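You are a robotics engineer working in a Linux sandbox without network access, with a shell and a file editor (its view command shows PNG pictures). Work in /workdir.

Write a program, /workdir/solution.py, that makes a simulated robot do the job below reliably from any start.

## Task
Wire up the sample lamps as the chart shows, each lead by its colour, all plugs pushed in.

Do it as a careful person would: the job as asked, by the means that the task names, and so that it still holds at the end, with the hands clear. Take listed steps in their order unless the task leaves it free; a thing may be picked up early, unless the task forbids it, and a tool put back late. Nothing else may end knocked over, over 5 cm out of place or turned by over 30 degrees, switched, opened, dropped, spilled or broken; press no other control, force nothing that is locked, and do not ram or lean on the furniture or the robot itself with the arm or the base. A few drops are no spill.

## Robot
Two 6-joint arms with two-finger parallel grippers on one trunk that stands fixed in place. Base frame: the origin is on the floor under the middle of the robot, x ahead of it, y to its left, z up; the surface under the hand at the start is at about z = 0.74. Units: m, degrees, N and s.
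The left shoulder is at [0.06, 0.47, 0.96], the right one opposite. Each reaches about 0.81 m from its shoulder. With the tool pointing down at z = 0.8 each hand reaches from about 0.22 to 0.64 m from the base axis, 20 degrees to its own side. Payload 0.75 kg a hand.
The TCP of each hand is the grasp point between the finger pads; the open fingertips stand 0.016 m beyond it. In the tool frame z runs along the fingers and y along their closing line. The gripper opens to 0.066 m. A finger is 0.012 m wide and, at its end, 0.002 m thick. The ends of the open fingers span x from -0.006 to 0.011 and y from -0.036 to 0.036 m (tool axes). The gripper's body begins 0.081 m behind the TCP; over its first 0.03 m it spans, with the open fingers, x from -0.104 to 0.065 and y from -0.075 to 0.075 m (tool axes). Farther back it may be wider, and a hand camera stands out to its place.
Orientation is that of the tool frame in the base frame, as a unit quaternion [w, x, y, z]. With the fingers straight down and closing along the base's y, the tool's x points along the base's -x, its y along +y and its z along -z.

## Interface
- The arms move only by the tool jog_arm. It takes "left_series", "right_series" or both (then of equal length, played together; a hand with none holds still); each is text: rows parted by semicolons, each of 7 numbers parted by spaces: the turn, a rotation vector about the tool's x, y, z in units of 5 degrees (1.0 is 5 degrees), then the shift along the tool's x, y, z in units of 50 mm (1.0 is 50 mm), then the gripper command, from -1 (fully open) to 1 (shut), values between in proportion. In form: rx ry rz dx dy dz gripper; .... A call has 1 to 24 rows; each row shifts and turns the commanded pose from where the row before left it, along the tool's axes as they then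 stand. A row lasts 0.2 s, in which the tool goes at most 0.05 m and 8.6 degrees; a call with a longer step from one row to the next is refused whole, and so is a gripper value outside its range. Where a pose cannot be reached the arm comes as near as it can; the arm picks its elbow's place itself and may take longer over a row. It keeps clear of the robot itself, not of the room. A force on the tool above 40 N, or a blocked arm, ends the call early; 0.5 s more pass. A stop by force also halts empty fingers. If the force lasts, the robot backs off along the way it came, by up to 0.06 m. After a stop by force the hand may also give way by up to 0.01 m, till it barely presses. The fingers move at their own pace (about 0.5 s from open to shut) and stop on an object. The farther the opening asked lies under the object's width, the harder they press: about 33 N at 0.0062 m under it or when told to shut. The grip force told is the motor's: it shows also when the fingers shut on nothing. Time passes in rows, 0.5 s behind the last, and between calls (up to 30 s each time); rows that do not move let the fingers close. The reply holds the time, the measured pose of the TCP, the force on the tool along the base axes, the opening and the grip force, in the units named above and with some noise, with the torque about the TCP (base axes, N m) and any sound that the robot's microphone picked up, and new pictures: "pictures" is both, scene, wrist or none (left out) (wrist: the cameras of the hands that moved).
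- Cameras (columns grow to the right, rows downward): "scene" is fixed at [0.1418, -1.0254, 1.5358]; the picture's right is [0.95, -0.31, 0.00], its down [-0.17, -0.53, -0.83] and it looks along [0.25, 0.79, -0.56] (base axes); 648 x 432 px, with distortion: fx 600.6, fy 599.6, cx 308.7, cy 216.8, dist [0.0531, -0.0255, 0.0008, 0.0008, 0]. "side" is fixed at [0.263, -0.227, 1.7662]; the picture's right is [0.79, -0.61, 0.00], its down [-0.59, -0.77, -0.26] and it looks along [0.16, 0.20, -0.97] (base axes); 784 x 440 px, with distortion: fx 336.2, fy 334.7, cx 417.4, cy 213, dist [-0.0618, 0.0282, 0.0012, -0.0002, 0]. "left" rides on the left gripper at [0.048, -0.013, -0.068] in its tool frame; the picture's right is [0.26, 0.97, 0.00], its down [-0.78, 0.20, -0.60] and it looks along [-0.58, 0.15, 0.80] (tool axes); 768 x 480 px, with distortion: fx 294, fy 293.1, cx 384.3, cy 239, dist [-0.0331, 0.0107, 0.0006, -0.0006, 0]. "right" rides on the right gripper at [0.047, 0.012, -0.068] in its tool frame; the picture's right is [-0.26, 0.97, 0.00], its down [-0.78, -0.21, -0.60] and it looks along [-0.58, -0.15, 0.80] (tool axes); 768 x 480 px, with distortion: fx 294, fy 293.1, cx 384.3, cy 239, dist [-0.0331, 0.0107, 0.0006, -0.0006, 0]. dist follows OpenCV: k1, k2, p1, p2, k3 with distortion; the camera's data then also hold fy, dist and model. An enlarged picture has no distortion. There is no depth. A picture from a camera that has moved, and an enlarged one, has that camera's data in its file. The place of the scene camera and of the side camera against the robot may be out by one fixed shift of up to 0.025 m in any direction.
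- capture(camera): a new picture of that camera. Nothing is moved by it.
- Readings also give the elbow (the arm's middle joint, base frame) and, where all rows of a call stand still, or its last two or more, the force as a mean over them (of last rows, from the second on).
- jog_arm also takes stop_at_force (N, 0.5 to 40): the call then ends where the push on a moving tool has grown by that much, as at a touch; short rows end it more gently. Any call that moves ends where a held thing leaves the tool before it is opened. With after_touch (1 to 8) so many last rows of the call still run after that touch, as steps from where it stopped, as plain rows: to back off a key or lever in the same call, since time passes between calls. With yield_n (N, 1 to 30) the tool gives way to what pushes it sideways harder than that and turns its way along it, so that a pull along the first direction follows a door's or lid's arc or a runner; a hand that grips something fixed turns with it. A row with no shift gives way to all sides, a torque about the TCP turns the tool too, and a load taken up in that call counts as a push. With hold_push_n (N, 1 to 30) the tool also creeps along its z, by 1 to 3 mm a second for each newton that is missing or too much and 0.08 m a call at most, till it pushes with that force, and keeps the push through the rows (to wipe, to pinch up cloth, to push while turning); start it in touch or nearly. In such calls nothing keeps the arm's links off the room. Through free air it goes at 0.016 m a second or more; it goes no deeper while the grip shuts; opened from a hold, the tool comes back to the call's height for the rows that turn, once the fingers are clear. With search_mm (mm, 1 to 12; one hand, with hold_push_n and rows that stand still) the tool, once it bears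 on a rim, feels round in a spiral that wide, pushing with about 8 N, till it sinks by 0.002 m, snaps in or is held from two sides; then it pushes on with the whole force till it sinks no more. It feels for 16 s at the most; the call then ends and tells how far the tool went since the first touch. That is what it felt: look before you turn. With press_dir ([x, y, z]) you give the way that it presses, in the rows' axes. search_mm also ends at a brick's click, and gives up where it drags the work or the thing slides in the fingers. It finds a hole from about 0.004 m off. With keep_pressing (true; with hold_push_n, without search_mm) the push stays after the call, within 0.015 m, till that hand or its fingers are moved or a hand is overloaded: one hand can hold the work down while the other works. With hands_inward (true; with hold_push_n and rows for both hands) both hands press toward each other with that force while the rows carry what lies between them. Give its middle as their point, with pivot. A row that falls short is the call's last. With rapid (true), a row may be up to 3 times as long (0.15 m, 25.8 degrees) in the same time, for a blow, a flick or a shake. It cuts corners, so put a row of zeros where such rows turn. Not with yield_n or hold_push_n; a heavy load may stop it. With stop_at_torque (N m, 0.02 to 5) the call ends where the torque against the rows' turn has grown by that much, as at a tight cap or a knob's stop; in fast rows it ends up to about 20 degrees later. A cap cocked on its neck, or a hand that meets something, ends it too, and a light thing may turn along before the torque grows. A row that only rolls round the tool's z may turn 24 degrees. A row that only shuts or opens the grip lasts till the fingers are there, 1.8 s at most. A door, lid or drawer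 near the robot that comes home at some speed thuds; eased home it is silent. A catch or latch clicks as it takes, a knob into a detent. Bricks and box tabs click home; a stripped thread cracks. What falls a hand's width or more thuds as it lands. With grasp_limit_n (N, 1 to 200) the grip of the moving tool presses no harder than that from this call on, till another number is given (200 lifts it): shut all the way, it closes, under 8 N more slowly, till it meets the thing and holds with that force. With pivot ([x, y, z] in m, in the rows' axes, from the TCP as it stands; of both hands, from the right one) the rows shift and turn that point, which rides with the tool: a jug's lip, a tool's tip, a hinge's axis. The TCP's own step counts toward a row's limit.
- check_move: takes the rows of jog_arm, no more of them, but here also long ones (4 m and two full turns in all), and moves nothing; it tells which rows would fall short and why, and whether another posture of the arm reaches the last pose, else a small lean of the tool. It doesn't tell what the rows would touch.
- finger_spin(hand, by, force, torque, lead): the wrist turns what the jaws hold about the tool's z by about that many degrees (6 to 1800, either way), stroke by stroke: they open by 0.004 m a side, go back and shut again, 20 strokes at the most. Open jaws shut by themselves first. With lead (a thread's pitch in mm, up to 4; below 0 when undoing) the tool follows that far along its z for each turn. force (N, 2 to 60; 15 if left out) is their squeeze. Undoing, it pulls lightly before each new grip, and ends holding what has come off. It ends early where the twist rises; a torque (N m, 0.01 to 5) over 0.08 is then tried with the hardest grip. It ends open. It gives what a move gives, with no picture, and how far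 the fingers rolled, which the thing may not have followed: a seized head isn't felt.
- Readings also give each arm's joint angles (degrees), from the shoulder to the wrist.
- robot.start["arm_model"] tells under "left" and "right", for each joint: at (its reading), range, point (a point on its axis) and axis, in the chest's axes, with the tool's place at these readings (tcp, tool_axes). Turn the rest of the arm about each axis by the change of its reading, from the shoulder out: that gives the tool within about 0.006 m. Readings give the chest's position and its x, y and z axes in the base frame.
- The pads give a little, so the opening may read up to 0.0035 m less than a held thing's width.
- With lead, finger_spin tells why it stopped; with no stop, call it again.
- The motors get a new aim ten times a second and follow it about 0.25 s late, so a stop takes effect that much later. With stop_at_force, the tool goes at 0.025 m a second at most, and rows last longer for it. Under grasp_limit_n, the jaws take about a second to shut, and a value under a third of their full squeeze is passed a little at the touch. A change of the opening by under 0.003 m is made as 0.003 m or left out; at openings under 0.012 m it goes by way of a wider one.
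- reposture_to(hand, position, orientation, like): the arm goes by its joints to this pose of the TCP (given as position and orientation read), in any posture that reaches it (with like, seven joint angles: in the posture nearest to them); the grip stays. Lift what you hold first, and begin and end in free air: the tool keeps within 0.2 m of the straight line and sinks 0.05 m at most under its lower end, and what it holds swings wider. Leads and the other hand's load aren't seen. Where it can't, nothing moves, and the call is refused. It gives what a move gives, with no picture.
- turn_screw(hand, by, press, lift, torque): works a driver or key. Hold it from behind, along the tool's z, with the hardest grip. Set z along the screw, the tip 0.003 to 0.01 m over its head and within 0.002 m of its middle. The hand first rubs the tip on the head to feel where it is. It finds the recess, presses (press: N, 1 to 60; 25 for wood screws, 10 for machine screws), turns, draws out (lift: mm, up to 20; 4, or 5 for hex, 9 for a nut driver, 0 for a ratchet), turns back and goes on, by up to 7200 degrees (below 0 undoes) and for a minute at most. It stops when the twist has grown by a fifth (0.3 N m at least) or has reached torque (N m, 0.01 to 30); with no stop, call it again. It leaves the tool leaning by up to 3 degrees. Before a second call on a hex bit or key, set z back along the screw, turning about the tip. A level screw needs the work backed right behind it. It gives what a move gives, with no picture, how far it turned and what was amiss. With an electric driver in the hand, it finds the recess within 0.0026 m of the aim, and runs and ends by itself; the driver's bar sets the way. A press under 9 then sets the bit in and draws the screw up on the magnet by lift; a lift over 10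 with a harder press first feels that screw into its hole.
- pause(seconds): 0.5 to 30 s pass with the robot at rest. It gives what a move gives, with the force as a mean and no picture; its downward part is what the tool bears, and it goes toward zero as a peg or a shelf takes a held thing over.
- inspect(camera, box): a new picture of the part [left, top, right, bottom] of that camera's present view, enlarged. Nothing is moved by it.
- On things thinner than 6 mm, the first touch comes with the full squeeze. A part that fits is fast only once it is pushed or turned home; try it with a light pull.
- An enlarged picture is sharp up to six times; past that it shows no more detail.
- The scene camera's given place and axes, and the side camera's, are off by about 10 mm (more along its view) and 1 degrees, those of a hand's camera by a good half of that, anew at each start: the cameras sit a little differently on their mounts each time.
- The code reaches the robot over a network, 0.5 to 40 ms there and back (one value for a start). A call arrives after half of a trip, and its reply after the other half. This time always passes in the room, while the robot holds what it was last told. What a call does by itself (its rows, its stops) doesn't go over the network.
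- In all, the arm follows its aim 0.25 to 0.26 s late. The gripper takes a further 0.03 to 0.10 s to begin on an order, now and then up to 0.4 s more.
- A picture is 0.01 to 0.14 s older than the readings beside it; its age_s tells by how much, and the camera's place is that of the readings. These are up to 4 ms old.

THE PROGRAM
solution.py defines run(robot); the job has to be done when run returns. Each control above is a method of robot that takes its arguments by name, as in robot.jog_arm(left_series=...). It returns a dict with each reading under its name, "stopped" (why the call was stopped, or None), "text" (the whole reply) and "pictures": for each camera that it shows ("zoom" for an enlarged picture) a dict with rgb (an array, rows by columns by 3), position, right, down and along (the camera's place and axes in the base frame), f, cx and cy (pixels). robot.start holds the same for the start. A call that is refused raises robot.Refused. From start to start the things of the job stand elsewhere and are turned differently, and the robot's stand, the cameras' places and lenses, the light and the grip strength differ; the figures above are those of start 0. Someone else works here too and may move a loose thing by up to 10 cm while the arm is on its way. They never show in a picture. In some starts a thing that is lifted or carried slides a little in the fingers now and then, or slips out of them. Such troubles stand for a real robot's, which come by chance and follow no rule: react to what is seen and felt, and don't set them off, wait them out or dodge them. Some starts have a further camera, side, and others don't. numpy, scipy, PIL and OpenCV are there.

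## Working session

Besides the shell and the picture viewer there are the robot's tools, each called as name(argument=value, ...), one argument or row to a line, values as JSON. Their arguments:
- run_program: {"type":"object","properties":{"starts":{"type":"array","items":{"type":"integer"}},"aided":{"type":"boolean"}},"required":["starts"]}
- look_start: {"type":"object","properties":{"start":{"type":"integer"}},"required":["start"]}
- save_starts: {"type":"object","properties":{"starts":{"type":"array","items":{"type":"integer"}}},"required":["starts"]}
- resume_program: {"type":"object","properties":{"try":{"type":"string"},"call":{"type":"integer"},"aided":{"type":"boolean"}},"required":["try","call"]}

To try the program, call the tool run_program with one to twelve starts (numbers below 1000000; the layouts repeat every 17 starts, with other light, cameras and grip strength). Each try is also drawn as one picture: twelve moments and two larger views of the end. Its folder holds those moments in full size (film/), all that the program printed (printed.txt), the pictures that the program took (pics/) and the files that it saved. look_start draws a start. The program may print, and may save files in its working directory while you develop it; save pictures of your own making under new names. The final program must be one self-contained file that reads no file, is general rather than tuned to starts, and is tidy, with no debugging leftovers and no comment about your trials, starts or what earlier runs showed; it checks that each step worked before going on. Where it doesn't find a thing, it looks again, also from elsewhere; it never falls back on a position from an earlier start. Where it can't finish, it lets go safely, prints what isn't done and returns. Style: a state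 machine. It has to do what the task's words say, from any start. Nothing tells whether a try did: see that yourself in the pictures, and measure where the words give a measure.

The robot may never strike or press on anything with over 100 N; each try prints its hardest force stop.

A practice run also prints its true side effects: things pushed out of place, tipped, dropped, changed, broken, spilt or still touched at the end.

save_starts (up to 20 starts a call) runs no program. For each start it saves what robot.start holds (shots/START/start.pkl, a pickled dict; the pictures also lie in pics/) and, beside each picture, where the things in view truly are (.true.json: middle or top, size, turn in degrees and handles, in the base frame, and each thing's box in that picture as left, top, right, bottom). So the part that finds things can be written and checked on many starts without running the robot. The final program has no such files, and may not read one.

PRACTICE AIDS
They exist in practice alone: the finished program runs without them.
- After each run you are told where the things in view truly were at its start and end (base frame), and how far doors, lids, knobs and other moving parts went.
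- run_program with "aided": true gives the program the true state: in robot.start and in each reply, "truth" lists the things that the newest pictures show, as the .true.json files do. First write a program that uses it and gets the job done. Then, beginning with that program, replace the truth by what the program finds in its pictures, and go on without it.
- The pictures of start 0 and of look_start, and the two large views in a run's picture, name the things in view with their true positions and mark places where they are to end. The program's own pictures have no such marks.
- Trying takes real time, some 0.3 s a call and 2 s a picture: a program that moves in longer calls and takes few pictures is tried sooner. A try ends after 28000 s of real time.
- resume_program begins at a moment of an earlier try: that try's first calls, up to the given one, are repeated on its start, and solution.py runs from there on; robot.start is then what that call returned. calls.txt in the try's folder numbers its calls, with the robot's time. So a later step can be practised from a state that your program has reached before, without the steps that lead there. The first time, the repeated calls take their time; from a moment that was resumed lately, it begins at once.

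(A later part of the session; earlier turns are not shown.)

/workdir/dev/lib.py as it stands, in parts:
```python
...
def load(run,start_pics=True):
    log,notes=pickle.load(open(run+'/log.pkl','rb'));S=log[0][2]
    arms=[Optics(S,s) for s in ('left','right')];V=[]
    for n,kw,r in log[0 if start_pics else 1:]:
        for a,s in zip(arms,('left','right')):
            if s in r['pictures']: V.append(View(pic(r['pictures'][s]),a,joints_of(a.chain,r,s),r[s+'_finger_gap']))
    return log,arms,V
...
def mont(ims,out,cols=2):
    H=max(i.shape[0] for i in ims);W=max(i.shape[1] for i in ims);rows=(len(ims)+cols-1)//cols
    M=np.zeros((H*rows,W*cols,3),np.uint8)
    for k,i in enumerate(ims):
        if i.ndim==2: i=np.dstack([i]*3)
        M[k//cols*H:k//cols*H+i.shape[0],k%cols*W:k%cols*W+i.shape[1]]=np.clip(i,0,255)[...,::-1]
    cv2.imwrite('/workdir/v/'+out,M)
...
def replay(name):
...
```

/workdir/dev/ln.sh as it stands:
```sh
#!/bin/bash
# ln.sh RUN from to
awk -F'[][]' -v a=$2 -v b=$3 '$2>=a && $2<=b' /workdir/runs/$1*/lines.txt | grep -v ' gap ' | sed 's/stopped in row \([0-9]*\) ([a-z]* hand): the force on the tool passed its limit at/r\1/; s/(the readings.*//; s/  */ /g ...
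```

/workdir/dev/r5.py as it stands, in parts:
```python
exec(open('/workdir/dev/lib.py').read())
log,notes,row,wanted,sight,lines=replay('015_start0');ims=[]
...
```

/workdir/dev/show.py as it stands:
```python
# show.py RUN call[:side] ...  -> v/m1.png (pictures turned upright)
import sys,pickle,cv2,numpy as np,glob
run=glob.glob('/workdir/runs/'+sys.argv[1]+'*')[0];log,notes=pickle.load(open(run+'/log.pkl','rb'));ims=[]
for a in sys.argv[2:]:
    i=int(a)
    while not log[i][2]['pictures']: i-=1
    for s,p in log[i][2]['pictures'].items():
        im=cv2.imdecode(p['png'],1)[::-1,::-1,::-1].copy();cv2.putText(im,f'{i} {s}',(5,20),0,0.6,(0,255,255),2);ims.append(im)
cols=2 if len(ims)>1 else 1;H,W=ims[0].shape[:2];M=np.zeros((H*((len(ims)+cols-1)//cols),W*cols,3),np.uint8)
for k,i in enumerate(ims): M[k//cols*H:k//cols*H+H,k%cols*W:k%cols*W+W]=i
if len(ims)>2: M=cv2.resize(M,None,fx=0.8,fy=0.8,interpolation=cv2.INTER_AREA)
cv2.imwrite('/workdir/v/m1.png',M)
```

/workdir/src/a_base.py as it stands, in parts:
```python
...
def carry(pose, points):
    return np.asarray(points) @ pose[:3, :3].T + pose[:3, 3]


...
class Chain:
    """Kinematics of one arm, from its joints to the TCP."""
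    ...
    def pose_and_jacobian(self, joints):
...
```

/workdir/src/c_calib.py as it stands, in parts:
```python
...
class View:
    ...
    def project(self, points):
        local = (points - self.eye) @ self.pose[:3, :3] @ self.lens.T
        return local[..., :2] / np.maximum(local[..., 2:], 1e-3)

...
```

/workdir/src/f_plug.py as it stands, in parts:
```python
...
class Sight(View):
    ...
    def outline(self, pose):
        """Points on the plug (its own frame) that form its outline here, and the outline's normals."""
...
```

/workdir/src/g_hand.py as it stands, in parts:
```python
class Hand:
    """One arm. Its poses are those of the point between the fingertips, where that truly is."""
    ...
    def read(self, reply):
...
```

```bash
cd /workdir && cat src/c_calib.py src/d_row.py src/e_chart.py
```

```text
class Optics:
    """Where an arm's hand and camera truly are, given its errors: of the joints, the camera's mount and the base."""

    SPREAD = np.r_[np.radians([1, 0.5, 0.5, 3, 3, 3]), [0.006] * 3, np.radians([0.6] * 3),
                   [0.006, 0.006, 0.004], np.radians([0.5, 0.5, 0.01])]

    def __init__(self, start, side):
        self.chain = Chain(start, side)
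        self.nominal_mount = inv(self.chain.tool) @ camera_pose(start['pictures'][side])
        self.correct(np.zeros(len(self.SPREAD)))

    def correct(self, errors):
        self.errors, self.offsets = errors.copy(), errors[:6].copy()
        self.mount = self.nominal_mount @ twist(errors[6:12])
        shoulder = frame(self.chain.points[0])
        self.base = shoulder @ twist(errors[12:]) @ inv(shoulder)

    def camera(self, joints):
        """Camera pose, and how it shifts and turns with each of the errors."""
        tcp, by_joint = self.chain.pose_and_jacobian(joints + self.offsets)
        pose = tcp @ self.mount
        by_joint[:3] += np.cross(by_joint[3:].T, pose[:3, 3] - tcp[:3, 3]).T
        by_base = np.eye(6)
        by_base[:3, 3:] = np.cross(np.eye(3), pose[:3, 3] - self.chain.points[0]).T
        return self.base @ pose, np.hstack([by_joint, np.kron(np.eye(2), pose[:3, :3]), by_base])


def all_errors(arms):
    return np.concatenate([arm.errors for arm in arms])


def correct_all(arms, errors, views):
    for arm, part in zip(arms, errors.reshape(len(arms), -1)):
        arm.correct(part)
    for view in views:
        view.locate()


class View:
    """An undistorted picture of a hand's camera, with the joint angles and the opening it was taken at."""

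    def __init__(self, picture, optics, joints, opening):
        self.optics, self.joints, self.opening = optics, joints, opening
        self.lens = np.array([[picture['f'], 0, picture['cx']],
                              [0, picture.get('fy', picture['f']), picture['cy']], [0, 0, 1.0]])
        self.rgb = picture['rgb']
        if 'dist' in picture:
            size = self.rgb.shape[1::-1]
            maps = cv2.initUndistortRectifyMap(self.lens, np.array(picture['dist']), None, self.lens, size, cv2.CV_32F)
            self.rgb = cv2.remap(self.rgb, *maps, cv2.INTER_CUBIC, borderMode=cv2.BORDER_REPLICATE)
        self.locate()

    def locate(self):
        self.pose, self.jacobian = self.optics.camera(self.joints)
        self.eye = self.pose[:3, 3]
        self.tcp = self.pose @ inv(self.optics.mount)

    def project(self, points):
        local = (points - self.eye) @ self.pose[:3, :3] @ self.lens.T
        return local[..., :2] / np.maximum(local[..., 2:], 1e-3)

    def directions(self, pixels):
        """Image coordinates at unit depth."""
        return (np.asarray(pixels) - self.lens[:2, 2]) / self.lens.diagonal()[:2]

    def free(self, margin=0.002):
        """Mask of the pixels that no finger hides."""
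        mask = np.ones(self.rgb.shape[:2], np.uint8)
        for sign in (1, -1):
            corners = (FINGER + [0, self.opening / 2, 0]) * [1, sign, 1]
            corners = (corners[:, None] + margin * np.vstack([np.eye(3), -np.eye(3)])).reshape(-1, 3)
            cv2.fillConvexPoly(mask, cv2.convexHull(np.int32(self.project(carry(self.tcp, corners)))), 0)
        return mask

    def on_sheet(self, sheet, image):
        """An image of this view, redrawn on a flat sheet in the room."""
        steps = sheet.pose[:3, :2] * -sheet.cell
        to_pixels = self.lens @ self.pose[:3, :3].T @ np.c_[steps, sheet.place([0, 0]) - self.eye]
        drawn = cv2.warpPerspective(image, to_pixels, sheet.size, flags=cv2.INTER_LINEAR | cv2.WARP_INVERSE_MAP)
        columns, rows = np.arange(sheet.size[0]), np.arange(sheet.size[1])[:, None]
        drawn[to_pixels[2, 0] * columns + to_pixels[2, 1] * rows + to_pixels[2, 2] < 0.01] = 0
        return drawn

    def detail(self, sheet):
        """Pixels to the metre with which each cell of a sheet is seen; zero where it is not."""
        rays = sheet.places() - self.eye
        facing = np.abs(rays @ sheet.pose[:3, 2]) / norm(rays, axis=2) ** 2
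        return self.on_sheet(sheet, cv2.erode(self.free(), np.ones((5, 5)), borderValue=0)) * facing * self.lens[0, 0]


class Sheet:
    """A gridded rectangle in the room, about its pose: x points to its left, y to its top."""

    def __init__(self, pose, width, height, cell):
        self.pose, self.cell, self.size = pose, cell, (round(width / cell), round(height / cell))
        self.middle = (np.array(self.size) - 1) / 2

    def place(self, cells):
        return (self.middle - cells) * self.cell @ self.pose[:3, :2].T + self.pose[:3, 3]

    def places(self):
        return self.place(np.dstack(np.meshgrid(*map(np.arange, self.size))))

    def cells(self, points):
        return self.middle - (points - self.pose[:3, 3]) @ self.pose[:3, :2] / self.cell


def upright(place, yaw=0.0, lean=0.0):
    """Pose of a sheet that faces the robot and leans back by so many degrees."""
    return heading(place, yaw) @ frame(axes=turn([0, np.radians(lean), 0]) @ np.eye(3)[:, [1, 2, 0]])


def track_features(views):
    """Features seen in three views or more, as arrays of view number, track number and direction."""
    sift = cv2.SIFT_create(1500, contrastThreshold=0.015, enable_precise_upscale=True)
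    spots, looks = [], []
    for view in views:
        keys, descriptors = sift.detectAndCompute(cv2.cvtColor(view.rgb, cv2.COLOR_RGB2GRAY), None)
        spots.append(view.directions([key.pt for key in keys]))
        looks.append(np.sqrt(descriptors / descriptors.sum(1, keepdims=True)))
    first = np.cumsum([0] + [len(spot) for spot in spots])
    links = []
    for a, b in combinations(range(len(views)), 2):
        alike, each = looks[a] @ looks[b].T, np.arange(len(looks[a]))
        best = alike.argmax(1)
        nearest = 1 - alike[each, best]
        alike[each, best] = 0
        second = 1 - alike.max(1)
        moved = norm(spots[a] - spots[b][best], axis=1) > 0.01
        pairs = np.flatnonzero((nearest < 0.6 * second) & moved)
        if len(pairs) < 15:
            continue
        here, there = spots[a][pairs], spots[b][best[pairs]]
        agree = cv2.findEssentialMat(here, there, np.eye(3), cv2.USAC_FAST, 0.99, 0.003, 300)[1]
        if agree is not None and agree.sum() >= 12:
            pairs = pairs[agree.ravel() > 0]
            links.append([first[a] + pairs, first[b] + best[pairs]])
    links = np.hstack(links)
    graph = coo_matrix((np.ones(links.shape[1]), links), shape=(first[-1], first[-1]))
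    track = connected_components(graph, directed=False)[1]
    seen_in = np.repeat(np.arange(len(views)), np.diff(first))
    counts = coo_matrix((np.ones(len(track)), (track, seen_in))).toarray()
    keep = ((counts.max(1) == 1) & (counts.sum(1) >= 3))[track]
    return seen_in[keep], np.unique(track[keep], return_inverse=True)[1], np.vstack(spots)[keep]


def sum_by(index, values):
    total = np.zeros((index.max() + 1,) + values.shape[1:])
    np.add.at(total, index, values)
    return total


def calibrate(views, arms):
    """Bundle adjustment of both arms' errors. Returns the scene's points and the errors' inverse covariance."""
    seen_in, track, spots = track_features(views)
    column = np.array([arms.index(view.optics) for view in views])[seen_in]
    prior = np.tile(Optics.SPREAD, 2) ** -2.0
    weight = np.ones(len(track))
    for scale in np.geomspace(0.06, 0.0015, 30):
        axes = np.array([view.pose[:3, :3] for view in views])[seen_in]
        eyes = np.array([view.eye for view in views])[seen_in]
        rays = np.einsum('nij,nj->ni', axes, np.c_[spots, np.ones(len(spots))])
        rays /= norm(rays, axis=1)[:, None]
        across = (np.eye(3) - rays[:, :, None] * rays[:, None]) * weight[:, None, None]
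        points = np.linalg.solve(sum_by(track, across) + 1e-9 * np.eye(3), sum_by(track, across @ eyes[..., None]))
        offset = points[track, :, 0] - eyes
        local = np.einsum('nji,nj->ni', axes, offset)
        depth = np.maximum(local[:, 2], 0.03)
        miss = local[:, :2] / depth[:, None] - spots
        trust = (local[:, 2] > 0.03) / (1 + (norm(miss, axis=1) / scale) ** 2) ** 2 + 1e-9
        weight = trust / depth ** 2
        by_point = (axes.transpose(0, 2, 1)[:, :2] - spots[:, :, None] * axes[:, None, :, 2]) / depth[:, None, None]
        by_camera = np.concatenate([-by_point, np.cross(by_point, offset[:, None])], 2)
        by_error = np.zeros((len(track), 2, 2, len(Optics.SPREAD)))
        by_error[np.arange(len(track)), :, column] = by_camera @ np.array([view.jacobian for view in views])[seen_in]
        rows = np.concatenate([by_point, by_error.reshape(-1, 2, len(prior)), miss[..., None]], 2)
        blocks = sum_by(track, rows.transpose(0, 2, 1) @ rows * (trust / 0.002 ** 2)[:, None, None])
        removed = blocks[:, 3:, :3] @ np.linalg.solve(blocks[:, :3, :3] + 1e-3 * np.eye(3), blocks[:, :3, 3:])
        normal = (blocks[:, 3:, 3:] - removed).sum(0)
        certainty, errors = normal[:-1, :-1] + np.diag(prior), all_errors(arms)
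        correct_all(arms, errors - np.linalg.solve(certainty, normal[:-1, -1] + prior * errors), views)
    sound = (sum_by(track, (trust > 0.4) * 1.0) >= 3) & (np.linalg.eigvalsh(blocks[:, :3, :3])[:, 0] > 0.003 ** -2)
    DBG.update(trust=trust,seen_in=seen_in,miss=miss,depth=depth) #DEV
    return points[sound, :, 0], certainty


def grey(rgb):
    return cv2.cvtColor(rgb, cv2.COLOR_RGB2GRAY).astype(np.float32)


def blur(image, sigma):
    return cv2.GaussianBlur(image, (0, 0), sigma)


def mosaic(views, sheet):
    """The sheet as all the views together show it, the closest counting most."""
    total = count = 0
    for view in views:
        weight = (view.detail(sheet)[..., None] / 1000) ** 4
        total, count = total + weight * view.on_sheet(sheet, view.rgb), count + weight
    return (total / np.maximum(count, 1e-9)).astype(np.float32)


def find_face(views):
    """Pose of the upright plane in which the views agree best: the front of the units."""
    textures = []
    for view in views:
        light = np.log(grey(view.rgb) + 10)
        textures.append(np.tanh(5 * (blur(light, 1) - blur(light, 4))) * view.free())
    depths, agreement = np.arange(0.42, 0.68, 0.002), []
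    for depth in depths:
        sheet = Sheet(upright([depth, 0, TABLE_Z + 0.04]), 1.0, 0.05, 0.001)
        drawn = np.array([view.on_sheet(sheet, texture) for view, texture in zip(views, textures)])
        agreement.append((drawn.sum(0) ** 2 - (drawn ** 2).sum(0)).sum(0) / ((drawn ** 2).sum((0, 1)) + 10))
    agreement, sideways = np.array(agreement), sheet.places()[0, :, 1]
    best = (-np.inf,)
    for yaw in np.arange(-15, 15.1, 0.2):
        steps = np.rint(-sideways * np.tan(np.radians(yaw)) / 0.002).astype(int)
        rows = np.clip(np.arange(len(depths))[:, None] + steps, 0, len(depths) - 1)
        score = np.take_along_axis(agreement, rows, 0).sum(1)
        best = max(best, (score.max(), depths[score.argmax()], yaw))
    DBG['agreement']=agreement #DEV
    return upright([best[1], 0, TABLE_Z + 0.04], best[2])


def sample(image, pixels):
    pixels = pixels.astype(np.float32)
    return cv2.remap(image, pixels[..., 0], pixels[..., 1], cv2.INTER_LINEAR, borderMode=cv2.BORDER_REPLICATE)


def likeness(image, template):
    """Normalised correlation with a template, centred on each pixel."""
    pad = len(template) // 2
    image = cv2.copyMakeBorder(image, pad, pad, pad, pad, cv2.BORDER_REPLICATE)
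    return cv2.matchTemplate(image, template.astype(np.float32), cv2.TM_CCOEFF_NORMED)


def peaks(score, least, apart):
    """Column and row of each local maximum."""
    top = cv2.dilate(score, np.ones((2 * apart + 1, 2 * apart + 1)))
    return np.argwhere((score == top) & (score > least))[:, ::-1]


def radii(reach, cell):
    steps = np.arange(-round(reach / cell), round(reach / cell) + 1) * cell
    return np.hypot(steps, steps[:, None])


def socket_score(rgb, cell):
    """Likeness to a dark hole with a grey rim, on a light panel or on a dark one."""
    radius, blue = radii(0.007, cell), rgb[..., 2].astype(np.float32)
    hole, rim = radius < 0.003, np.abs(radius - 0.0035) < 0.0005
    return np.max([likeness(blue, blur(share * rim - hole, 0.0005 / cell)) for share in (-0.6, 0.8)], 0)


def level_line(score, least, apart):
    """The peaks of a score that form the strongest level line, from left to right."""
    spots = peaks(score, least, apart)
    if not len(spots):
        raise NotSeen('a line of sockets or terminals')
    level = np.abs(spots[:, 1] - spots[:, 1, None]) < 8
    spots = spots[level[(level @ score[spots[:, 1], spots[:, 0]] ** 4).argmax()]]
    DBG['score']=score[spots[:,1],spots[:,0]] #DEV
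    return spots[spots[:, 0].argsort()]


def find_sockets(views, face):
    sheet = Sheet(face, 1.1, 0.06, 0.0005)
    return sheet.place(level_line(socket_score(mosaic(views, sheet), sheet.cell), 0.76, 20))


def sight_socket(view, face, place):
    """The pixel at which a view shows the socket near that place, or None."""
    sheet = Sheet(frame(place, face[:3, :3]), 0.02, 0.02, 0.00025)
    if view.detail(sheet)[16:-16, 16:-16].min() < 600:
        return None
    score = socket_score(view.on_sheet(sheet, view.rgb), sheet.cell)[26:-26, 26:-26]
    if score.max() < 0.7:
        return None
    top = np.maximum(score - score.max() + 0.04, 0)
    spot = np.array([top.sum(0), top.sum(1)]) @ np.arange(len(top)) / top.sum()
    return view.project(sheet.place(spot + 26))


def sight_fingers(views):
    """Points on the fingertips' edges (tool frame), with the pixel and the normal at which each shows."""
    view, image = views[0], np.median([grey(view.rgb) for view in views], 0).astype(np.float32)
    points, pixels, normals = [], [], []
    for sign in (1, -1):
        corners = (FINGER_EDGES + [0, view.opening / 2, 0]) * [1, sign, 1]
        for ends in corners:
            along = ends[0] + np.linspace(0.2, 0.8, 12)[:, None] * (ends[1] - ends[0])
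            line = view.project(carry(view.tcp, along))
            normal = (line[-1] - line[0])[::-1] * [sign, -sign] / norm(line[-1] - line[0])
            steps = np.arange(-8, 8.1, 0.25)
            rise = np.gradient(sample(image, line[:, None] + steps[:, None] * normal).mean(0))
            top = np.maximum(rise - 0.6 * rise.max(), 0) + 1e-9
            points.append(along.mean(0))
            pixels.append(view.project(carry(view.tcp, points[-1])) + normal * (top @ steps) / top.sum())
            normals.append(normal)
    return view, np.array(points), np.array(pixels), np.array(normals)


class Row:
    """The line of sockets, refined together with the arms' errors from all sightings of it."""

    def __init__(self, views, arms, certainty):
        self.arms, self.face = arms, find_face(views)
        self.places = find_sockets(views, self.face)
        self.rough = all_errors(arms)
        self.stiffness = np.linalg.cholesky(0.1 * certainty + np.diag(np.tile(Optics.SPREAD, 2) ** -2.0)).T
        self.fingers = [sight_fingers([view for view in views if view.optics is arm]) for arm in arms]
        self.sightings = []
        self.refine(views)

    @property
    def yaw(self):
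        return np.degrees(np.arctan2(self.face[1, 2], self.face[0, 2]))

    @property
    def table(self):
        return self.face[2, 3] - SOCKET_HEIGHT

    def before(self, points):
        """How far points are in front of the row."""
        return (self.face[:3, 3] - points) @ self.face[:3, 2]

    def refine(self, views):
        for view in views:
            seen = {k: sight_socket(view, self.face, place) for k, place in enumerate(self.places)}
            seen = {k: pixel for k, pixel in seen.items() if pixel is not None}
            if seen:
                self.sightings.append((view, list(seen), np.array(list(seen.values()))))
        along = (self.places - self.face[:3, 3]) @ self.face[:3, 0]
        guess = np.r_[all_errors(self.arms), self.face[0, 3], self.places[0, 2], self.yaw, along]
        fit = least_squares(self.misses, guess, loss='soft_l1', x_scale='jac', max_nfev=12)
        self.misses(fit.x)
        DBG['fit']=fit #DEV

    def misses(self, values):
        errors, (depth, height, yaw), along = np.split(values, [len(self.rough), len(self.rough) + 3])
        correct_all(self.arms, errors, {view for view, *_ in self.sightings + self.fingers})
        self.face = upright([depth, 0, height], yaw)
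        self.places = self.face[:3, 3] + along[:, None] * self.face[:3, 0]
        misses = [self.stiffness @ (errors - self.rough), [(height - TABLE_Z - SOCKET_HEIGHT) / 0.001]]
        for view, numbers, pixels in self.sightings:
            misses.append((view.project(self.places[numbers]) - pixels).ravel() / 0.4)
        for view, points, pixels, normals in self.fingers:
            misses.append(((view.project(carry(view.tcp, points)) - pixels) * normals).sum(1) / 0.7)
        return np.concatenate(misses)


def colour_shares(rgb):
    """How much each pixel is of each lead colour; rgb is scaled so that the background is (1, 1, 1)."""
    hue, saturation, value = cv2.split(cv2.cvtColor(np.float32(rgb), cv2.COLOR_RGB2HSV))
    chroma = saturation * value
    shares = {'black': np.clip((0.66 - value) / 0.2, 0, 1) * np.clip((0.2 - chroma) / 0.1, 0, 1)}
    for colour, (low, high, least) in HUES.items():
        inside = (hue - low) % 360 < high - low
        shares[colour] = inside * np.clip((saturation - 0.15) / 0.35, 0, 1) * np.clip((chroma - least) / 0.15, 0, 1)
    return shares


def find_board(points, row):
    """Pose of the leaning plane above the row that holds the most points."""
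    points = points[(points[:, 2] > TABLE_Z + 0.13) & (norm(points - row.face[:3, 3], axis=1) < 0.7)]
    if len(points) < 8:
        raise NotSeen('the chart')
    random, best = np.random.default_rng(0), np.zeros(len(points), bool)
    for _ in range(300):
        a, b, c = random.choice(points, 3, replace=False)
        normal = np.cross(b - a, c - a)
        best = max(best, np.abs((points - a) @ normal) < 0.004 * norm(normal), key=np.sum)
    middle = points[best].mean(0)
    normal = np.linalg.svd(points[best] - middle)[2][2]
    normal *= np.sign(normal[0])
    return upright(middle, np.degrees(np.arctan2(normal[1], normal[0])), -np.degrees(np.arcsin(normal[2])))


def read_chart(views, points, row):
    """The lead colour for each socket that gets one. The chart's terminals run in the sockets' order."""
    sheet = Sheet(find_board(points, row), 1.1, 0.45, 0.001)
    chart = mosaic(views, sheet)
    ring = np.abs(radii(0.009, sheet.cell) - 0.0058) < 0.0011
    score = likeness(grey(chart), -blur(ring * 1.0, 1.2))
    terminals = level_line(score, 0.6, 8)
    best = np.sort(np.argsort(-score[terminals[:, 1], terminals[:, 0]])[:len(row.places)])
    if len(best) < len(row.places) or np.sum(score[terminals[:, 1], terminals[:, 0]] > 0.7) > len(row.places):
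        raise NotSeen('as many terminals on the chart as sockets')
    wanted = {}
    for socket, (x, y) in enumerate(terminals[best]):
        below = chart[y + 21:y + 31, x - 14:x + 15]
        shares = colour_shares(below[:, 13:16] / np.median(below, (0, 1)))
        colour = max(shares, key=lambda name: shares[name].mean())
        if shares[colour].mean() > 0.4:
            wanted[socket] = colour
    if set(Counter(wanted.values()).values()) != {2}:
        raise NotSeen('both ends of each wire on the chart')
    return wanted
```

```bash
cd /workdir && for r in 016_start119 016_start125 016_start127 016_start132; do echo == $r; grep -c . runs/$r/lines.txt; grep -E 'TROUBLE|MISSED|NO SNAP|inspect' runs/$r/lines.txt | cut -c1-110 | head -24; done; ls runs/016_start119
```

```text
== 016_start119
236
[148] TROUBLE AIM NotSeen('the plug in the fingers')
[168] TROUBLE PUSH Stopped('stopped in row 4 (right hand): the force on the tool passed its limit at 40 N (the
[173] MISSED 7
[180] MISSED 7
[189] TROUBLE PUSH Stopped('stopped in row 4 (right hand): the force on the tool passed its limit at 40 N (the
[190] TROUBLE AIM Stopped('stopped in row 5 (right hand): the force on the tool passed its limit at 40 N (the 
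[191] TROUBLE CARRY Stopped('stopped in row 3 (right hand): the force on the tool passed its limit at 48 N (th
[233] TROUBLE PUSH Stopped('stopped in row 4 (left hand): the force on the tool passed its limit at 40 N (the 
[386] TROUBLE AIM NotSeen('the plug well in the fingers')
[445] inspect -0.7/0.9 -1.1/1.0 -1.7/1.0 -1.8/1.0 -0.9/0.3 -1.1/1.0 -0.4/1.0 -1.0/1.0 -0.5/1.0 -0.1/1.0 -0.9/1
[477] inspect -0.6/0.9 -1.1/1.0 -1.3/1.0 -1.3/1.0 -0.7/0.4 -1.1/1.0 -0.3/1.0 -0.9/1.0 -0.7/1.0 -0.3/1.0 -0.5/1
[509] inspect -0.7/0.9 -1.1/1.0 -1.4/1.0 -1.4/1.0 -0.3/0.3 -1.2/1.0 -0.3/1.0 -1.0/1.0 -0.6/1.0 -0.2/1.0 -0.6/1
== 016_start125
229
[101] TROUBLE AIM NotSeen('the plug in the fingers')
[117] TROUBLE AIM NotSeen('the plug in the fingers')
[198] TROUBLE AIM NotSeen('the plug in the fingers')
[336] TROUBLE PUSH Stopped('stopped in row 3 (left hand): the force on the tool passed its limit at 40 N (the 
[347] TROUBLE PUSH Stopped('stopped in row 4 (left hand): the force on the tool passed its limit at 40 N (the 
[349] TROUBLE AIM NotSeen('the plug in the fingers')
[350] TROUBLE CARRY Stopped('stopped in row 2 (left hand): the force on the tool passed its limit at 40 N (the
[380] MISSED 11
[418] MISSED 9
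[436] TROUBLE APPROACH NotSeen('the plug where it lay')
[443] TROUBLE APPROACH NotSeen('the plug where it lay')
[450] TROUBLE APPROACH NotSeen('the plug where it lay')
[461] inspect -3.2/0.1 -0.4/1.0 -0.4/1.0 0.1/1.0 -0.2/0.2 -0.7/1.0 -0.2/1.0 0.2/1.0 0.2/1.0 0.0/1.0 -0.3/1.0 -
[471] inspect -3.4/0.1 -0.7/1.0 -0.5/1.0 0.1/1.0 0.7/0.2 -0.4/1.0 0.2/1.0 0.9/1.0 0.2/1.0 -0.2/1.0 -0.5/1.0 -0
[481] inspect -3.2/0.1 -0.5/1.0 -0.1/1.0 0.5/1.0 0.3/0.2 -0.2/1.0 0.2/1.0 0.8/1.0 0.1/1.0 -0.3/1.0 -0.5/1.0 0.
== 016_start127
287
[59] TROUBLE AIM NotSeen('the plug in the fingers')
[96] TROUBLE AIM NotSeen('the plug in the fingers')
[196] TROUBLE AIM NotSeen('the plug in the fingers')
[288] MISSED 8
[293] MISSED 8
[298] MISSED 8
[305] MISSED 8
[312] MISSED 8
[317] MISSED 8
[318] TROUBLE AIM NotSeen('the plug going in')
[420] TROUBLE AIM NotSeen('the plug in the fingers')
[436] TROUBLE AIM NotSeen('the plug in the fingers')
[469] TROUBLE APPROACH NotSeen('the plug where it lay')
[488] TROUBLE PUSH Stopped('stopped in row 2 (left hand): the force on the tool passed its limit at 40 N (the 
[520] TROUBLE LOOK Stopped('stopped in row 6 (left hand): the force on the tool passed its limit at 40 N (the 
[551] inspect 0.7/0.9 -1.0/1.0 -0.2/1.0 -0.3/1.0 5.9/0.1 0.3/1.0 -0.8/1.0 0.0/1.0 0.4/1.0 -0.1/1.0 -0.3/1.0 -0
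[583] inspect 0.4/0.9 -0.8/1.0 -0.1/1.0 -0.1/1.0 5.9/0.1 0.5/1.0 -0.8/1.0 -1.0/1.0 0.6/1.0 -0.3/1.0 -0.8/1.0 -
[615] inspect 0.3/0.9 -1.0/1.0 -0.3/1.0 -0.2/1.0 -2.9/0.1 0.2/1.0 -0.9/1.0 -0.5/1.0 0.4/1.0 0.3/1.0 -0.4/1.0 -
== 016_start132
185
[108] TROUBLE PUSH Stopped('stopped in row 3 (right hand): the force on the tool passed its limit at 40 N (the
[189] TROUBLE APPROACH NotSeen('the plug where it lay')
[210] TROUBLE PUSH Stopped('stopped in row 3 (right hand): the force on the tool passed its limit at 40 N (the
[211] TROUBLE AIM Stopped('stopped in row 6 (right hand): the force on the tool passed its limit at 40 N (the 
[212] TROUBLE CARRY Stopped('stopped in row 3 (right hand): the force on the tool passed its limit at 40 N (th
[231] TROUBLE PUSH Stopped('stopped in row 4 (right hand): the force on the tool passed its limit at 40 N (the
[232] TROUBLE AIM Stopped('stopped in row 6 (right hand): the force on the tool passed its limit at 40 N (the 
[233] TROUBLE CARRY Stopped('stopped in row 3 (right hand): the force on the tool passed its limit at 40 N (th
[262] TROUBLE APPROACH NotSeen('the plug where it lay')
[284] TROUBLE PUSH Stopped('stopped in row 4 (right hand): the force on the tool passed its limit at 40 N (the
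[285] TROUBLE AIM Stopped('stopped in row 7 (right hand): the force on the tool passed its limit at 40 N (the 
[286] TROUBLE CARRY Stopped('stopped in row 3 (right hand): the force on the tool passed its limit at 42 N (th
[306] TROUBLE PUSH Stopped('stopped in row 4 (right hand): the force on the tool passed its limit at 40 N (the
[313] MISSED 5
[320] MISSED 5
[327] TROUBLE PUSH Stopped('stopped in row 4 (right hand): the force on the tool passed its limit at 40 N (the
[337] TROUBLE PUSH Stopped('stopped in row 3 (right hand): the force on the tool passed its limit at 40 N (the
[338] TROUBLE AIM Stopped('stopped in row 4 (right hand): the force on the tool passed its limit at 40 N (the 
[339] TROUBLE CARRY Stopped('stopped in row 3 (right hand): the force on the tool passed its limit at 40 N (th
calls.txt
film
film.png
lines.txt
log.pkl
pics
printed.txt
solution.py
```

```bash
cd /workdir && bash dev/ln.sh 016_start127 270 325; bash dev/ln.sh 016_start119 155 240 | head -60
```

```text
[273] look 4/6 right yellow [357.7 -310.2 747.1] -114 -> 8 0.3
[277] hover 0.8 [357.4 -310.1 746.8] 0.99
[280] grip 0.0129 [0.2 -0.5 0.8] [0. 0. 0. 0. 0.1]
[284] held [-1.8 -0.1 3.4] [0.1 -9. 0.4] 0.51 0.51
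[287] push enter [-9. 0.7 -1.2] [-0.2 0.5 0.3] [-12.1 -11.4 2.6] False
[288] push 6 [-8.8 1.2 -1.5] [-0.3 0.7 0.4] [-28.9 -22.3 4.9] False
[288] MISSED 8
[290] held [0.3 -0.3 -0.4] [0.2 -0.6 0.7] 0.49 0.51
[292] push enter [-8.7 0. -0.6] [0.1 0.2 0.2] [-17.1 -19. 2.1] False
[293] push 6 [-8.6 0.2 -0.7] [-0.1 0.3 0.2] [-26.2 -20.6 4.3] False
[293] MISSED 8
[295] held [0. -0.3 -0. ] [0.2 -0.2 0.8] 0.49 0.51
[297] push enter [-8.8 2.7 -0.6] [-0. 0.1 0.3] [-16.3 -17. 2.9] False
[298] push 6 [-8.7 2.9 -0.9] [-0. 0.3 0.4] [-7.5 2.6 4.9] False
[298] MISSED 8
[300] held [0.2 -0.2 0. ] [0. 2.5 0.7] 0.49 0.51
[304] push enter [-8.8 -1.7 -0.3] [0.1 0.3 0.2] [-16.8 -16.6 3.4] False
[305] push 6 [-8.6 -1. -0.3] [-0.4 0.7 -0.2] [-25.2 -19.1 4.1] False
[305] MISSED 8
[307] held [-0.3 -0.3 0.2] [0.2 -2.3 0.8] 0.49 0.51
[311] push enter [-8.6 0.5 -0.4] [-0.1 0.4 0.1] [-16.4 -17.7 2.9] False
[312] push 6 [-8.5 1.8 -0.9] [-0.3 0.6 0.1] [-29.8 -23.4 5.6] False
[312] MISSED 8
[314] held [0.1 -0.3 -0.1] [0.3 -0. 0.8] 0.49 0.51
[316] push enter [-8.8 0. -2.6] [-0.2 -0.1 0.2] [-15.2 -17.1 1.4] False
[317] push 6 [-8.8 0.2 -2.7] [-0.3 0. 0.5] [-25. -19.8 2.6] False
[317] MISSED 8
[318] TROUBLE AIM NotSeen('the plug going in')
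[155] look 10/10 right purple [410.2 -21.1 747. ] 10 -> 7 0.7
[158] hover 1.2 [409.3 -21.8 747. ] 0.98
[161] grip 0.0128 [-0.1 -1.4 0.7] [40. 39.5 39.2 37.5 37.4]
[164] held [1.2 -0.1 0.4] [0.1 -1.1 0.2] 0.69 0.73
[166] push enter [-7.6 -0.1 0.3] [-0.2 0.6 -0.2] [-19.5 -21.3 7. ] False
[167] push 6 [-6. -0.4 0.2] [-0.4 0.5 0. ] [-15. -9.3 3.7] False
[168] TROUBLE PUSH Stopped('r4 40 N 
[170] held [0.3 -0.1 -0.1] [0.1 -1.1 0.4] 0.69 0.76
[172] push enter [-9.7 -1.2 -6. ] [-0.5 0.7 -0.2] [-7.3 -6.8 4.2] False
[173] push 6 [-9.5 -0.9 -6.3] [-0.6 0.8 -0.3] [-26.5 -22. 4.3] False
[173] MISSED 7
[175] held [-0.4 -0. 0.3] [0.1 0.7 0.2] 0.69 0.73
[179] push enter [-10.1 4.5 -2.2] [0.1 0.6 -0.1] [-14.4 -14. 4.2] False
[180] push 6 [-9.9 4.4 -2.4] [-0.1 0.6 0.2] [-16. -5.3 3.3] False
[180] MISSED 7
[182] held [0.6 -0.1 -0.4] [0.1 -0.6 0.2] 0.69 0.76
[186] push enter [-8.1 -0.3 1.8] [0. 0.3 -0. ] [-16.5 -18.7 3.4] False
[187] push 6 [-5.1 -0.1 1.8] [-0.4 0.3 -0.2] [-24.4 -21.9 3.9] False
[188] push 15 [-3.9 -0.2 1.5] [-0.5 -0.1 0.2] [-19.2 -1.2 2.3] False
[189] TROUBLE PUSH Stopped('r4 40 N 
[190] TROUBLE AIM Stopped('r5 40 N 
[191] TROUBLE CARRY Stopped('r3 48 N 
[197] look 8/10 right green [424.4 -162.8 747.1] 7 -> 12 0.0
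[200] hover 0.8 [424. -162.9 746.7] 0.97
[203] grip 0.0128 [-0.8 0.6 1.2] [45.1 44.3 44.4 42.2 42.1]
[206] held [1.8 -0.1 -0.2] [-0.2 1.7 0.5] 0.71 0.71
[209] push enter [-8.4 0.1 -1.2] [-0.2 0.3 -0.1] [-10.2 -3.8 1.4] False
[210] push 6 [-6.4 -0.1 -1.2] [-0.2 0.6 0.5] [-14.3 -2.8 -0.7] False
[211] push 15 [-2.7 0.2 -1.4] [-0.2 0.1 0.5] [-20.5 -2.7 -1.6] False
[212] push 20 [0.1 0.1 -1.4] [-0.1 -0. 0.6] [-23.8 -3.8 -4.6] True
[216] seated 12 [-0.7 -0.3 -0.5] [-1.8 0.9 0.1] 0.96
[219] look 7/9 left black [425.7 190.3 746.9] 23 -> 4 0.0
[222] hover 1.1 [426.4 190.5 746.3] 0.88
[225] grip 0.0128 [0.1 -0.9 1.1] [13.8 13. 14.8 11.8 15. ]
[228] held [2. 0.6 -0. ] [0.1 -9.9 -0.9] 0.36 0.44
[231] push enter [-7.3 -0.5 -0.4] [-0.1 0.2 0.1] [-14.2 9.3 1.6] False
[232] push 6 [-7.2 -0.7 -0.5] [0.3 0.6 -0.1] [-24.1 12.2 3.8] False
[233] TROUBLE PUSH Stopped('r4 40 N 
[235] held [0.1 0.4 -0.6] [0.1 5.9 -0.5] 0.56 0.58
[238] push enter [-5.9 -0. 0. ] [-0. -0. 0.5] [-10.3 7.3 4. ] False
[239] push 6 [-4.8 0. 0.1] [0. 0.1 -0.1] [-15.9 7.8 2.1] False
[240] push 15 [-2.1 -0. -0.4] [0.3 -0.3 -0.4] [-24.6 6.8 1.6] False
```

```bash
cd /workdir && python3 dev/show.py 016_start127 284 290 295 300
```

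```text
(no output)
```

View /workdir/v/m1.png

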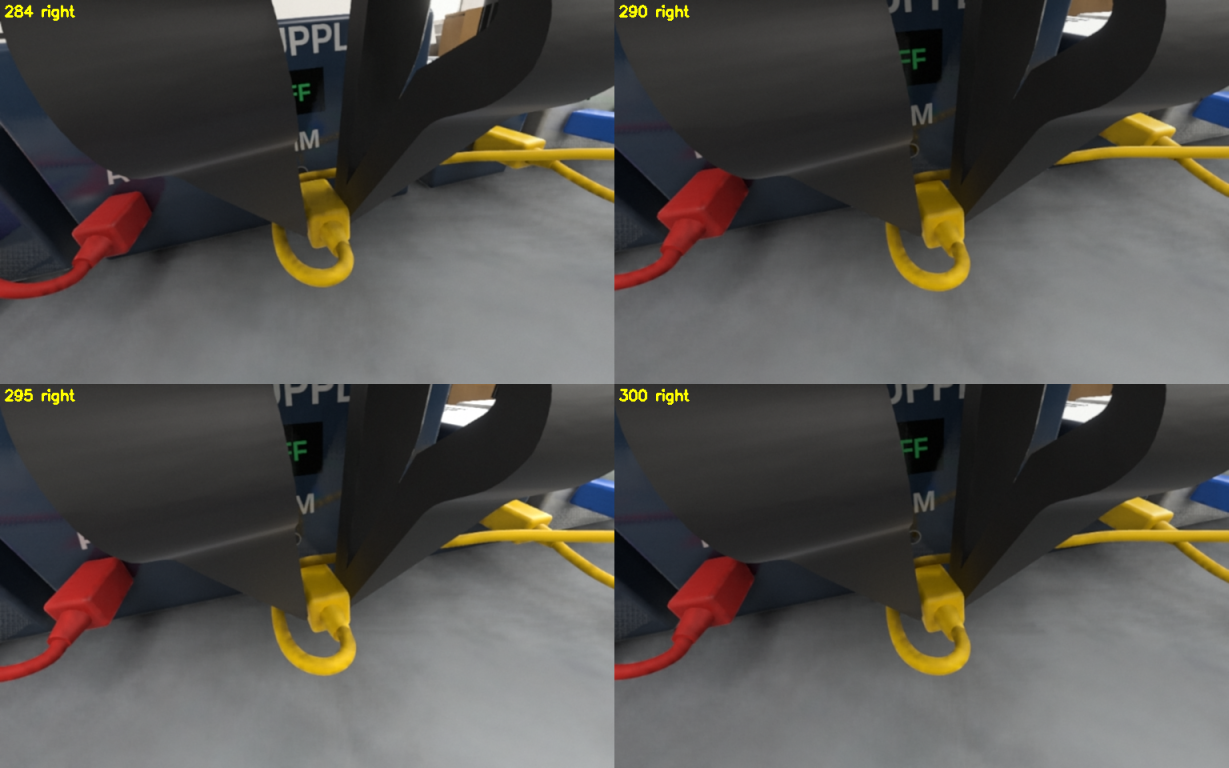

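```bash
cd /workdir && cat > dev/z1.py <<'EOF'
# z1.py RUN call... : zoomed crops around the fingertips with the noted plug outlines
exec(open('/workdir/dev/lib.py').read())
log,notes,row,wanted,sight,lines=replay(sys.argv[1]);ims=[]
for a in sys.argv[2:]:
    i=int(a);s=sight(i)
    c=s.project(carry(s.tcp,[0.0035,0,0.02]));R=80;k=2.5
    im=cv2.resize(cv2.getRectSubPix(s.rgb,(2*R,2*R),tuple(map(float,c))),None,fx=k,fy=k,interpolation=cv2.INTER_CUBIC)
    for n in notes:
        if n[0] in('held','seated') and n[2]==i:
            for pose,col in ((n[4],(0,255,255)),(n[5],(255,0,255))):
                for u in s.project(carry(pose,s.outline(pose)[0])): cv2.circle(im,tuple(np.int32(np.round((u-c+R-0.5+0.5)*k-0.5))),1,col,-1)
    im=im[::-1,::-1].copy();cv2.putText(im,a,(5,20),0,0.6,(255,255,0),2);ims.append(im)
mont(ims,'m1.png',min(3,len(ims)))
EOF
python3 dev/z1.py 016_start127 277 284 295 59 96 196
```

```text
(no output)
```

View /workdir/v/m1.png

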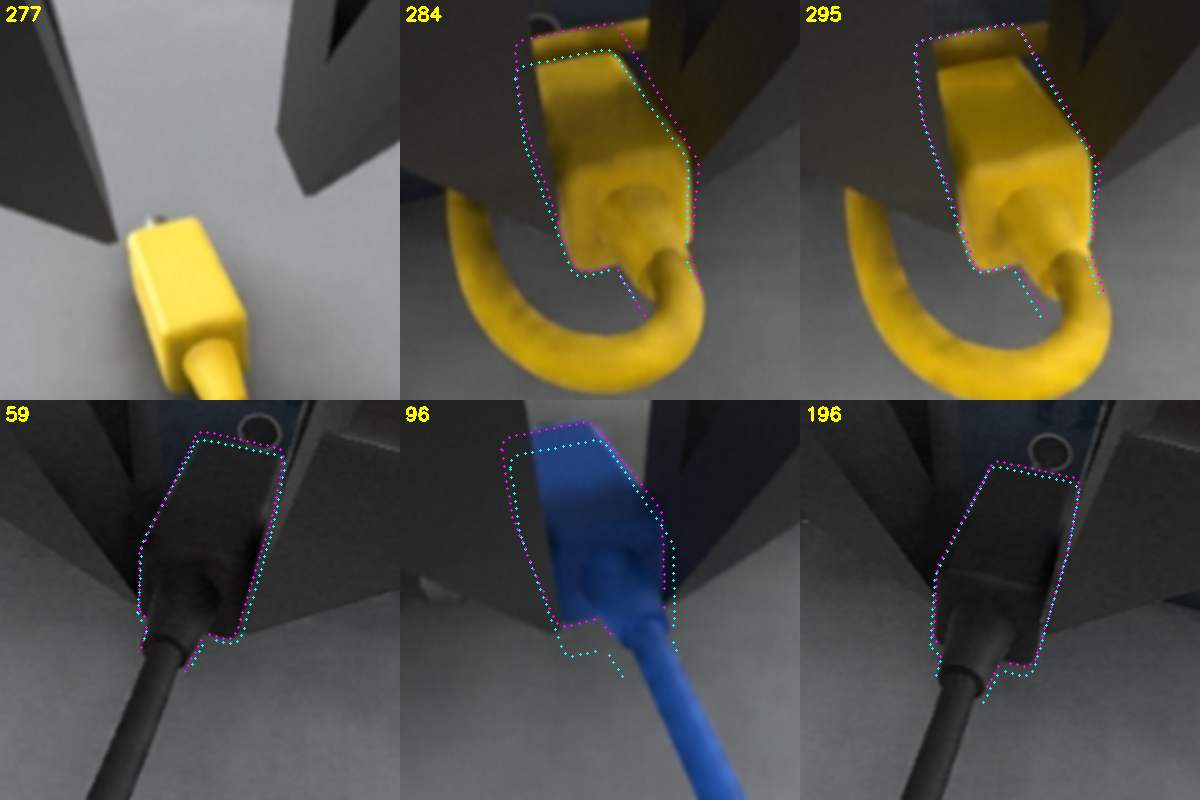

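```bash
cd /workdir && cat > dev/r6.py <<'EOF'
exec(open('/workdir/dev/lib.py').read())
A=[];B=[];L=[];BI=[]
for name in sys.argv[1:]:
    run=glob.glob('/workdir/runs/'+name+'*')[0];log,notes=pickle.load(open(run+'/log.pkl','rb'))
    ch={s:Chain(log[0][2],s) for s in('left','right')};bad={'left':0,'right':0}
    for s in ch:
        A=[];B=[];L=[];BI=[]
        for n in notes:
            if n[0]!='send' or n[1]!=s: continue
            _,_,i,q0,q,cmd,bias=n;r=log[i][2]
            if r['stopped']: break
            J=ch[s].pose_and_jacobian(q)[1];w=np.r_[r[s+'_wrist_force'],r[s+'_ft_torque']]
            A.append(-J.T@w);B.append(np.degrees(cmd-q));L.append(J[2]);BI.append(np.degrees(bias))
        A,B,L,BI=map(np.array,(A,B,L,BI));out=[]
        for j in range(6):
            X=np.c_[A[:,j],L[:,j],np.ones(len(A))];c=np.linalg.lstsq(X,B[:,j],rcond=1e-3)[0]
            res=B[:,j]-X@c
            res2=B[:,j]-A[:,j]/np.radians(Hand.STIFFNESS[j])-np.degrees(Hand.SAG_BY_LEVER[j])*L[:,j]-BI[:,j]
            out.append(f'K{1/c[0]:.2f} s{c[1]:.1f} c{c[2]:.2f} r{res.std():.2f}|{res2.mean():.2f}±{res2.std():.2f}')
        print(name,s,len(A));print('   ',' ; '.join(out))
EOF
python3 dev/r6.py 016_start119 016_start125 016_start127; grep -h ' held ' runs/016*/lines.txt | awk '{print}' | python3 -c "
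import sys,re
for l in sys.stdin:
    v=[float(x) for x in re.findall(r'-?\d+\.?\d*',l)]
    if abs(v[1])>2.5 or abs(v[3])>2 or abs(v[5])>5 or v[-1]<0.5: print(re.sub(' +',' ',l.strip()))"
```

```text
016_start119 left 117
    K4.28 s0.0 c-0.04 r0.20|-0.05±0.23 ; K4.30 s2.1 c0.22 r0.67|0.57±0.71 ; K6.24 s1.4 c0.02 r0.27|0.09±0.26 ; K2.60 s4.1 c0.18 r0.33|0.19±0.50 ; K10.98 s2.4 c-0.03 r0.38|0.42±0.92 ; K1.25 s0.0 c-0.07 r0.32|-0.01±0.32
016_start119 right 60
    K3.47 s0.0 c-0.05 r0.26|-0.10±0.28 ; K13.72 s1.2 c-0.20 r0.89|0.68±0.96 ; K7.49 s0.7 c-0.03 r0.26|0.13±0.43 ; K1.50 s2.9 c-0.01 r0.35|0.16±0.63 ; K34.44 s2.7 c-0.05 r0.31|0.56±1.34 ; K-0.93 s-0.0 c0.06 r0.32|0.02±0.33
016_start125 left 191
    K3.01 s0.0 c-0.15 r0.21|-0.07±0.21 ; K5.35 s1.1 c-0.25 r0.76|0.60±0.82 ; K7.58 s1.2 c-0.03 r0.24|0.16±0.33 ; K1.52 s2.1 c0.11 r0.30|0.18±0.52 ; K10.79 s3.3 c0.01 r0.33|0.45±1.07 ; K-3.11 s-0.0 c-0.11 r0.35|-0.02±0.38
016_start125 right 221
    K2.79 s0.0 c-0.09 r0.23|-0.06±0.23 ; K4.82 s1.1 c-0.74 r0.90|0.47±0.84 ; K7.51 s-1.0 c-0.35 r0.28|0.15±0.34 ; K1.33 s4.5 c0.25 r0.45|0.13±0.51 ; K11.74 s4.7 c-0.17 r0.40|0.28±1.06 ; K-3.03 s0.0 c-0.13 r0.44|-0.02±0.42
016_start127 left 246
    K3.37 s0.0 c-0.05 r0.23|-0.08±0.24 ; K4.42 s0.8 c-0.28 r0.79|0.62±0.81 ; K7.03 s0.4 c-0.12 r0.29|0.19±0.32 ; K1.49 s5.1 c-0.00 r0.40|0.15±0.56 ; K15.29 s4.5 c-0.09 r0.33|0.38±1.18 ; K0.91 s-0.0 c0.23 r0.46|-0.00±0.44
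016_start127 right 273
    K3.18 s0.0 c-0.03 r0.26|-0.05±0.25 ; K11.78 s0.7 c-0.30 r0.98|0.46±1.09 ; K9.12 s3.1 c0.06 r0.55|-0.01±0.45 ; K1.45 s1.0 c0.04 r0.36|0.17±0.52 ; K19.41 s3.4 c0.13 r0.42|0.33±1.46 ; K1.65 s0.0 c-0.14 r0.39|-0.04±0.36
[148] held [0.4 0.1 0.5] [ 0. 0.8 -0.1] 0.18 0.18
[228] held [ 2. 0.6 -0. ] [ 0.1 -9.9 -0.9] 0.36 0.44
[235] held [ 0.1 0.4 -0.6] [ 0.1 5.9 -0.5] 0.56 0.58
[386] held [-1.5 -0.6 -7.4] [-0.8 9.7 -0.2] 0.56 0.6
[101] held [-0.3 0.3 2.6] [ 0. -13.9 -0.3] 0.18 0.24
[117] held [-0.1 0.1 0.6] [0.1 2.1 0. ] 0.31 0.31
[198] held [0.3 0.1 0.7] [-0. 1.1 -0.1] 0.09 0.09
[328] held [ 3.8 0.9 -2.8] [ 0.4 -8.7 -0.9] 0.58 0.71
[349] held [-0. 0.8 1.9] [ 0.3 0.4 -0.3] 0.22 0.22
[376] held [ 2.7 -0. -0.6] [0.2 1.3 0.5] 0.69 0.71
[59] held [ 3.8 0.9 -2.1] [ 0.1 -8.9 -1.3] 0.18 0.29
[96] held [2.8 0.3 2. ] [-0. 2.3 0.8] 0.33 0.33
[196] held [1.5 0.1 0.1] [ 0.1 0.5 -0.2] 0.31 0.31
[284] held [-1.8 -0.1 3.4] [ 0.1 -9. 0.4] 0.51 0.51
[420] held [ 0.8 0.4 -1.4] [ 0.1 -13.5 -0.6] 0.07 0.18
[436] held [1.5 0.3 4. ] [ 0.1 -15.3 -0.4] 0.04 0.18
[103] held [ 3.4 -0.4 -1.5] [ 0.1 -2.4 1. ] 0.58 0.69
```

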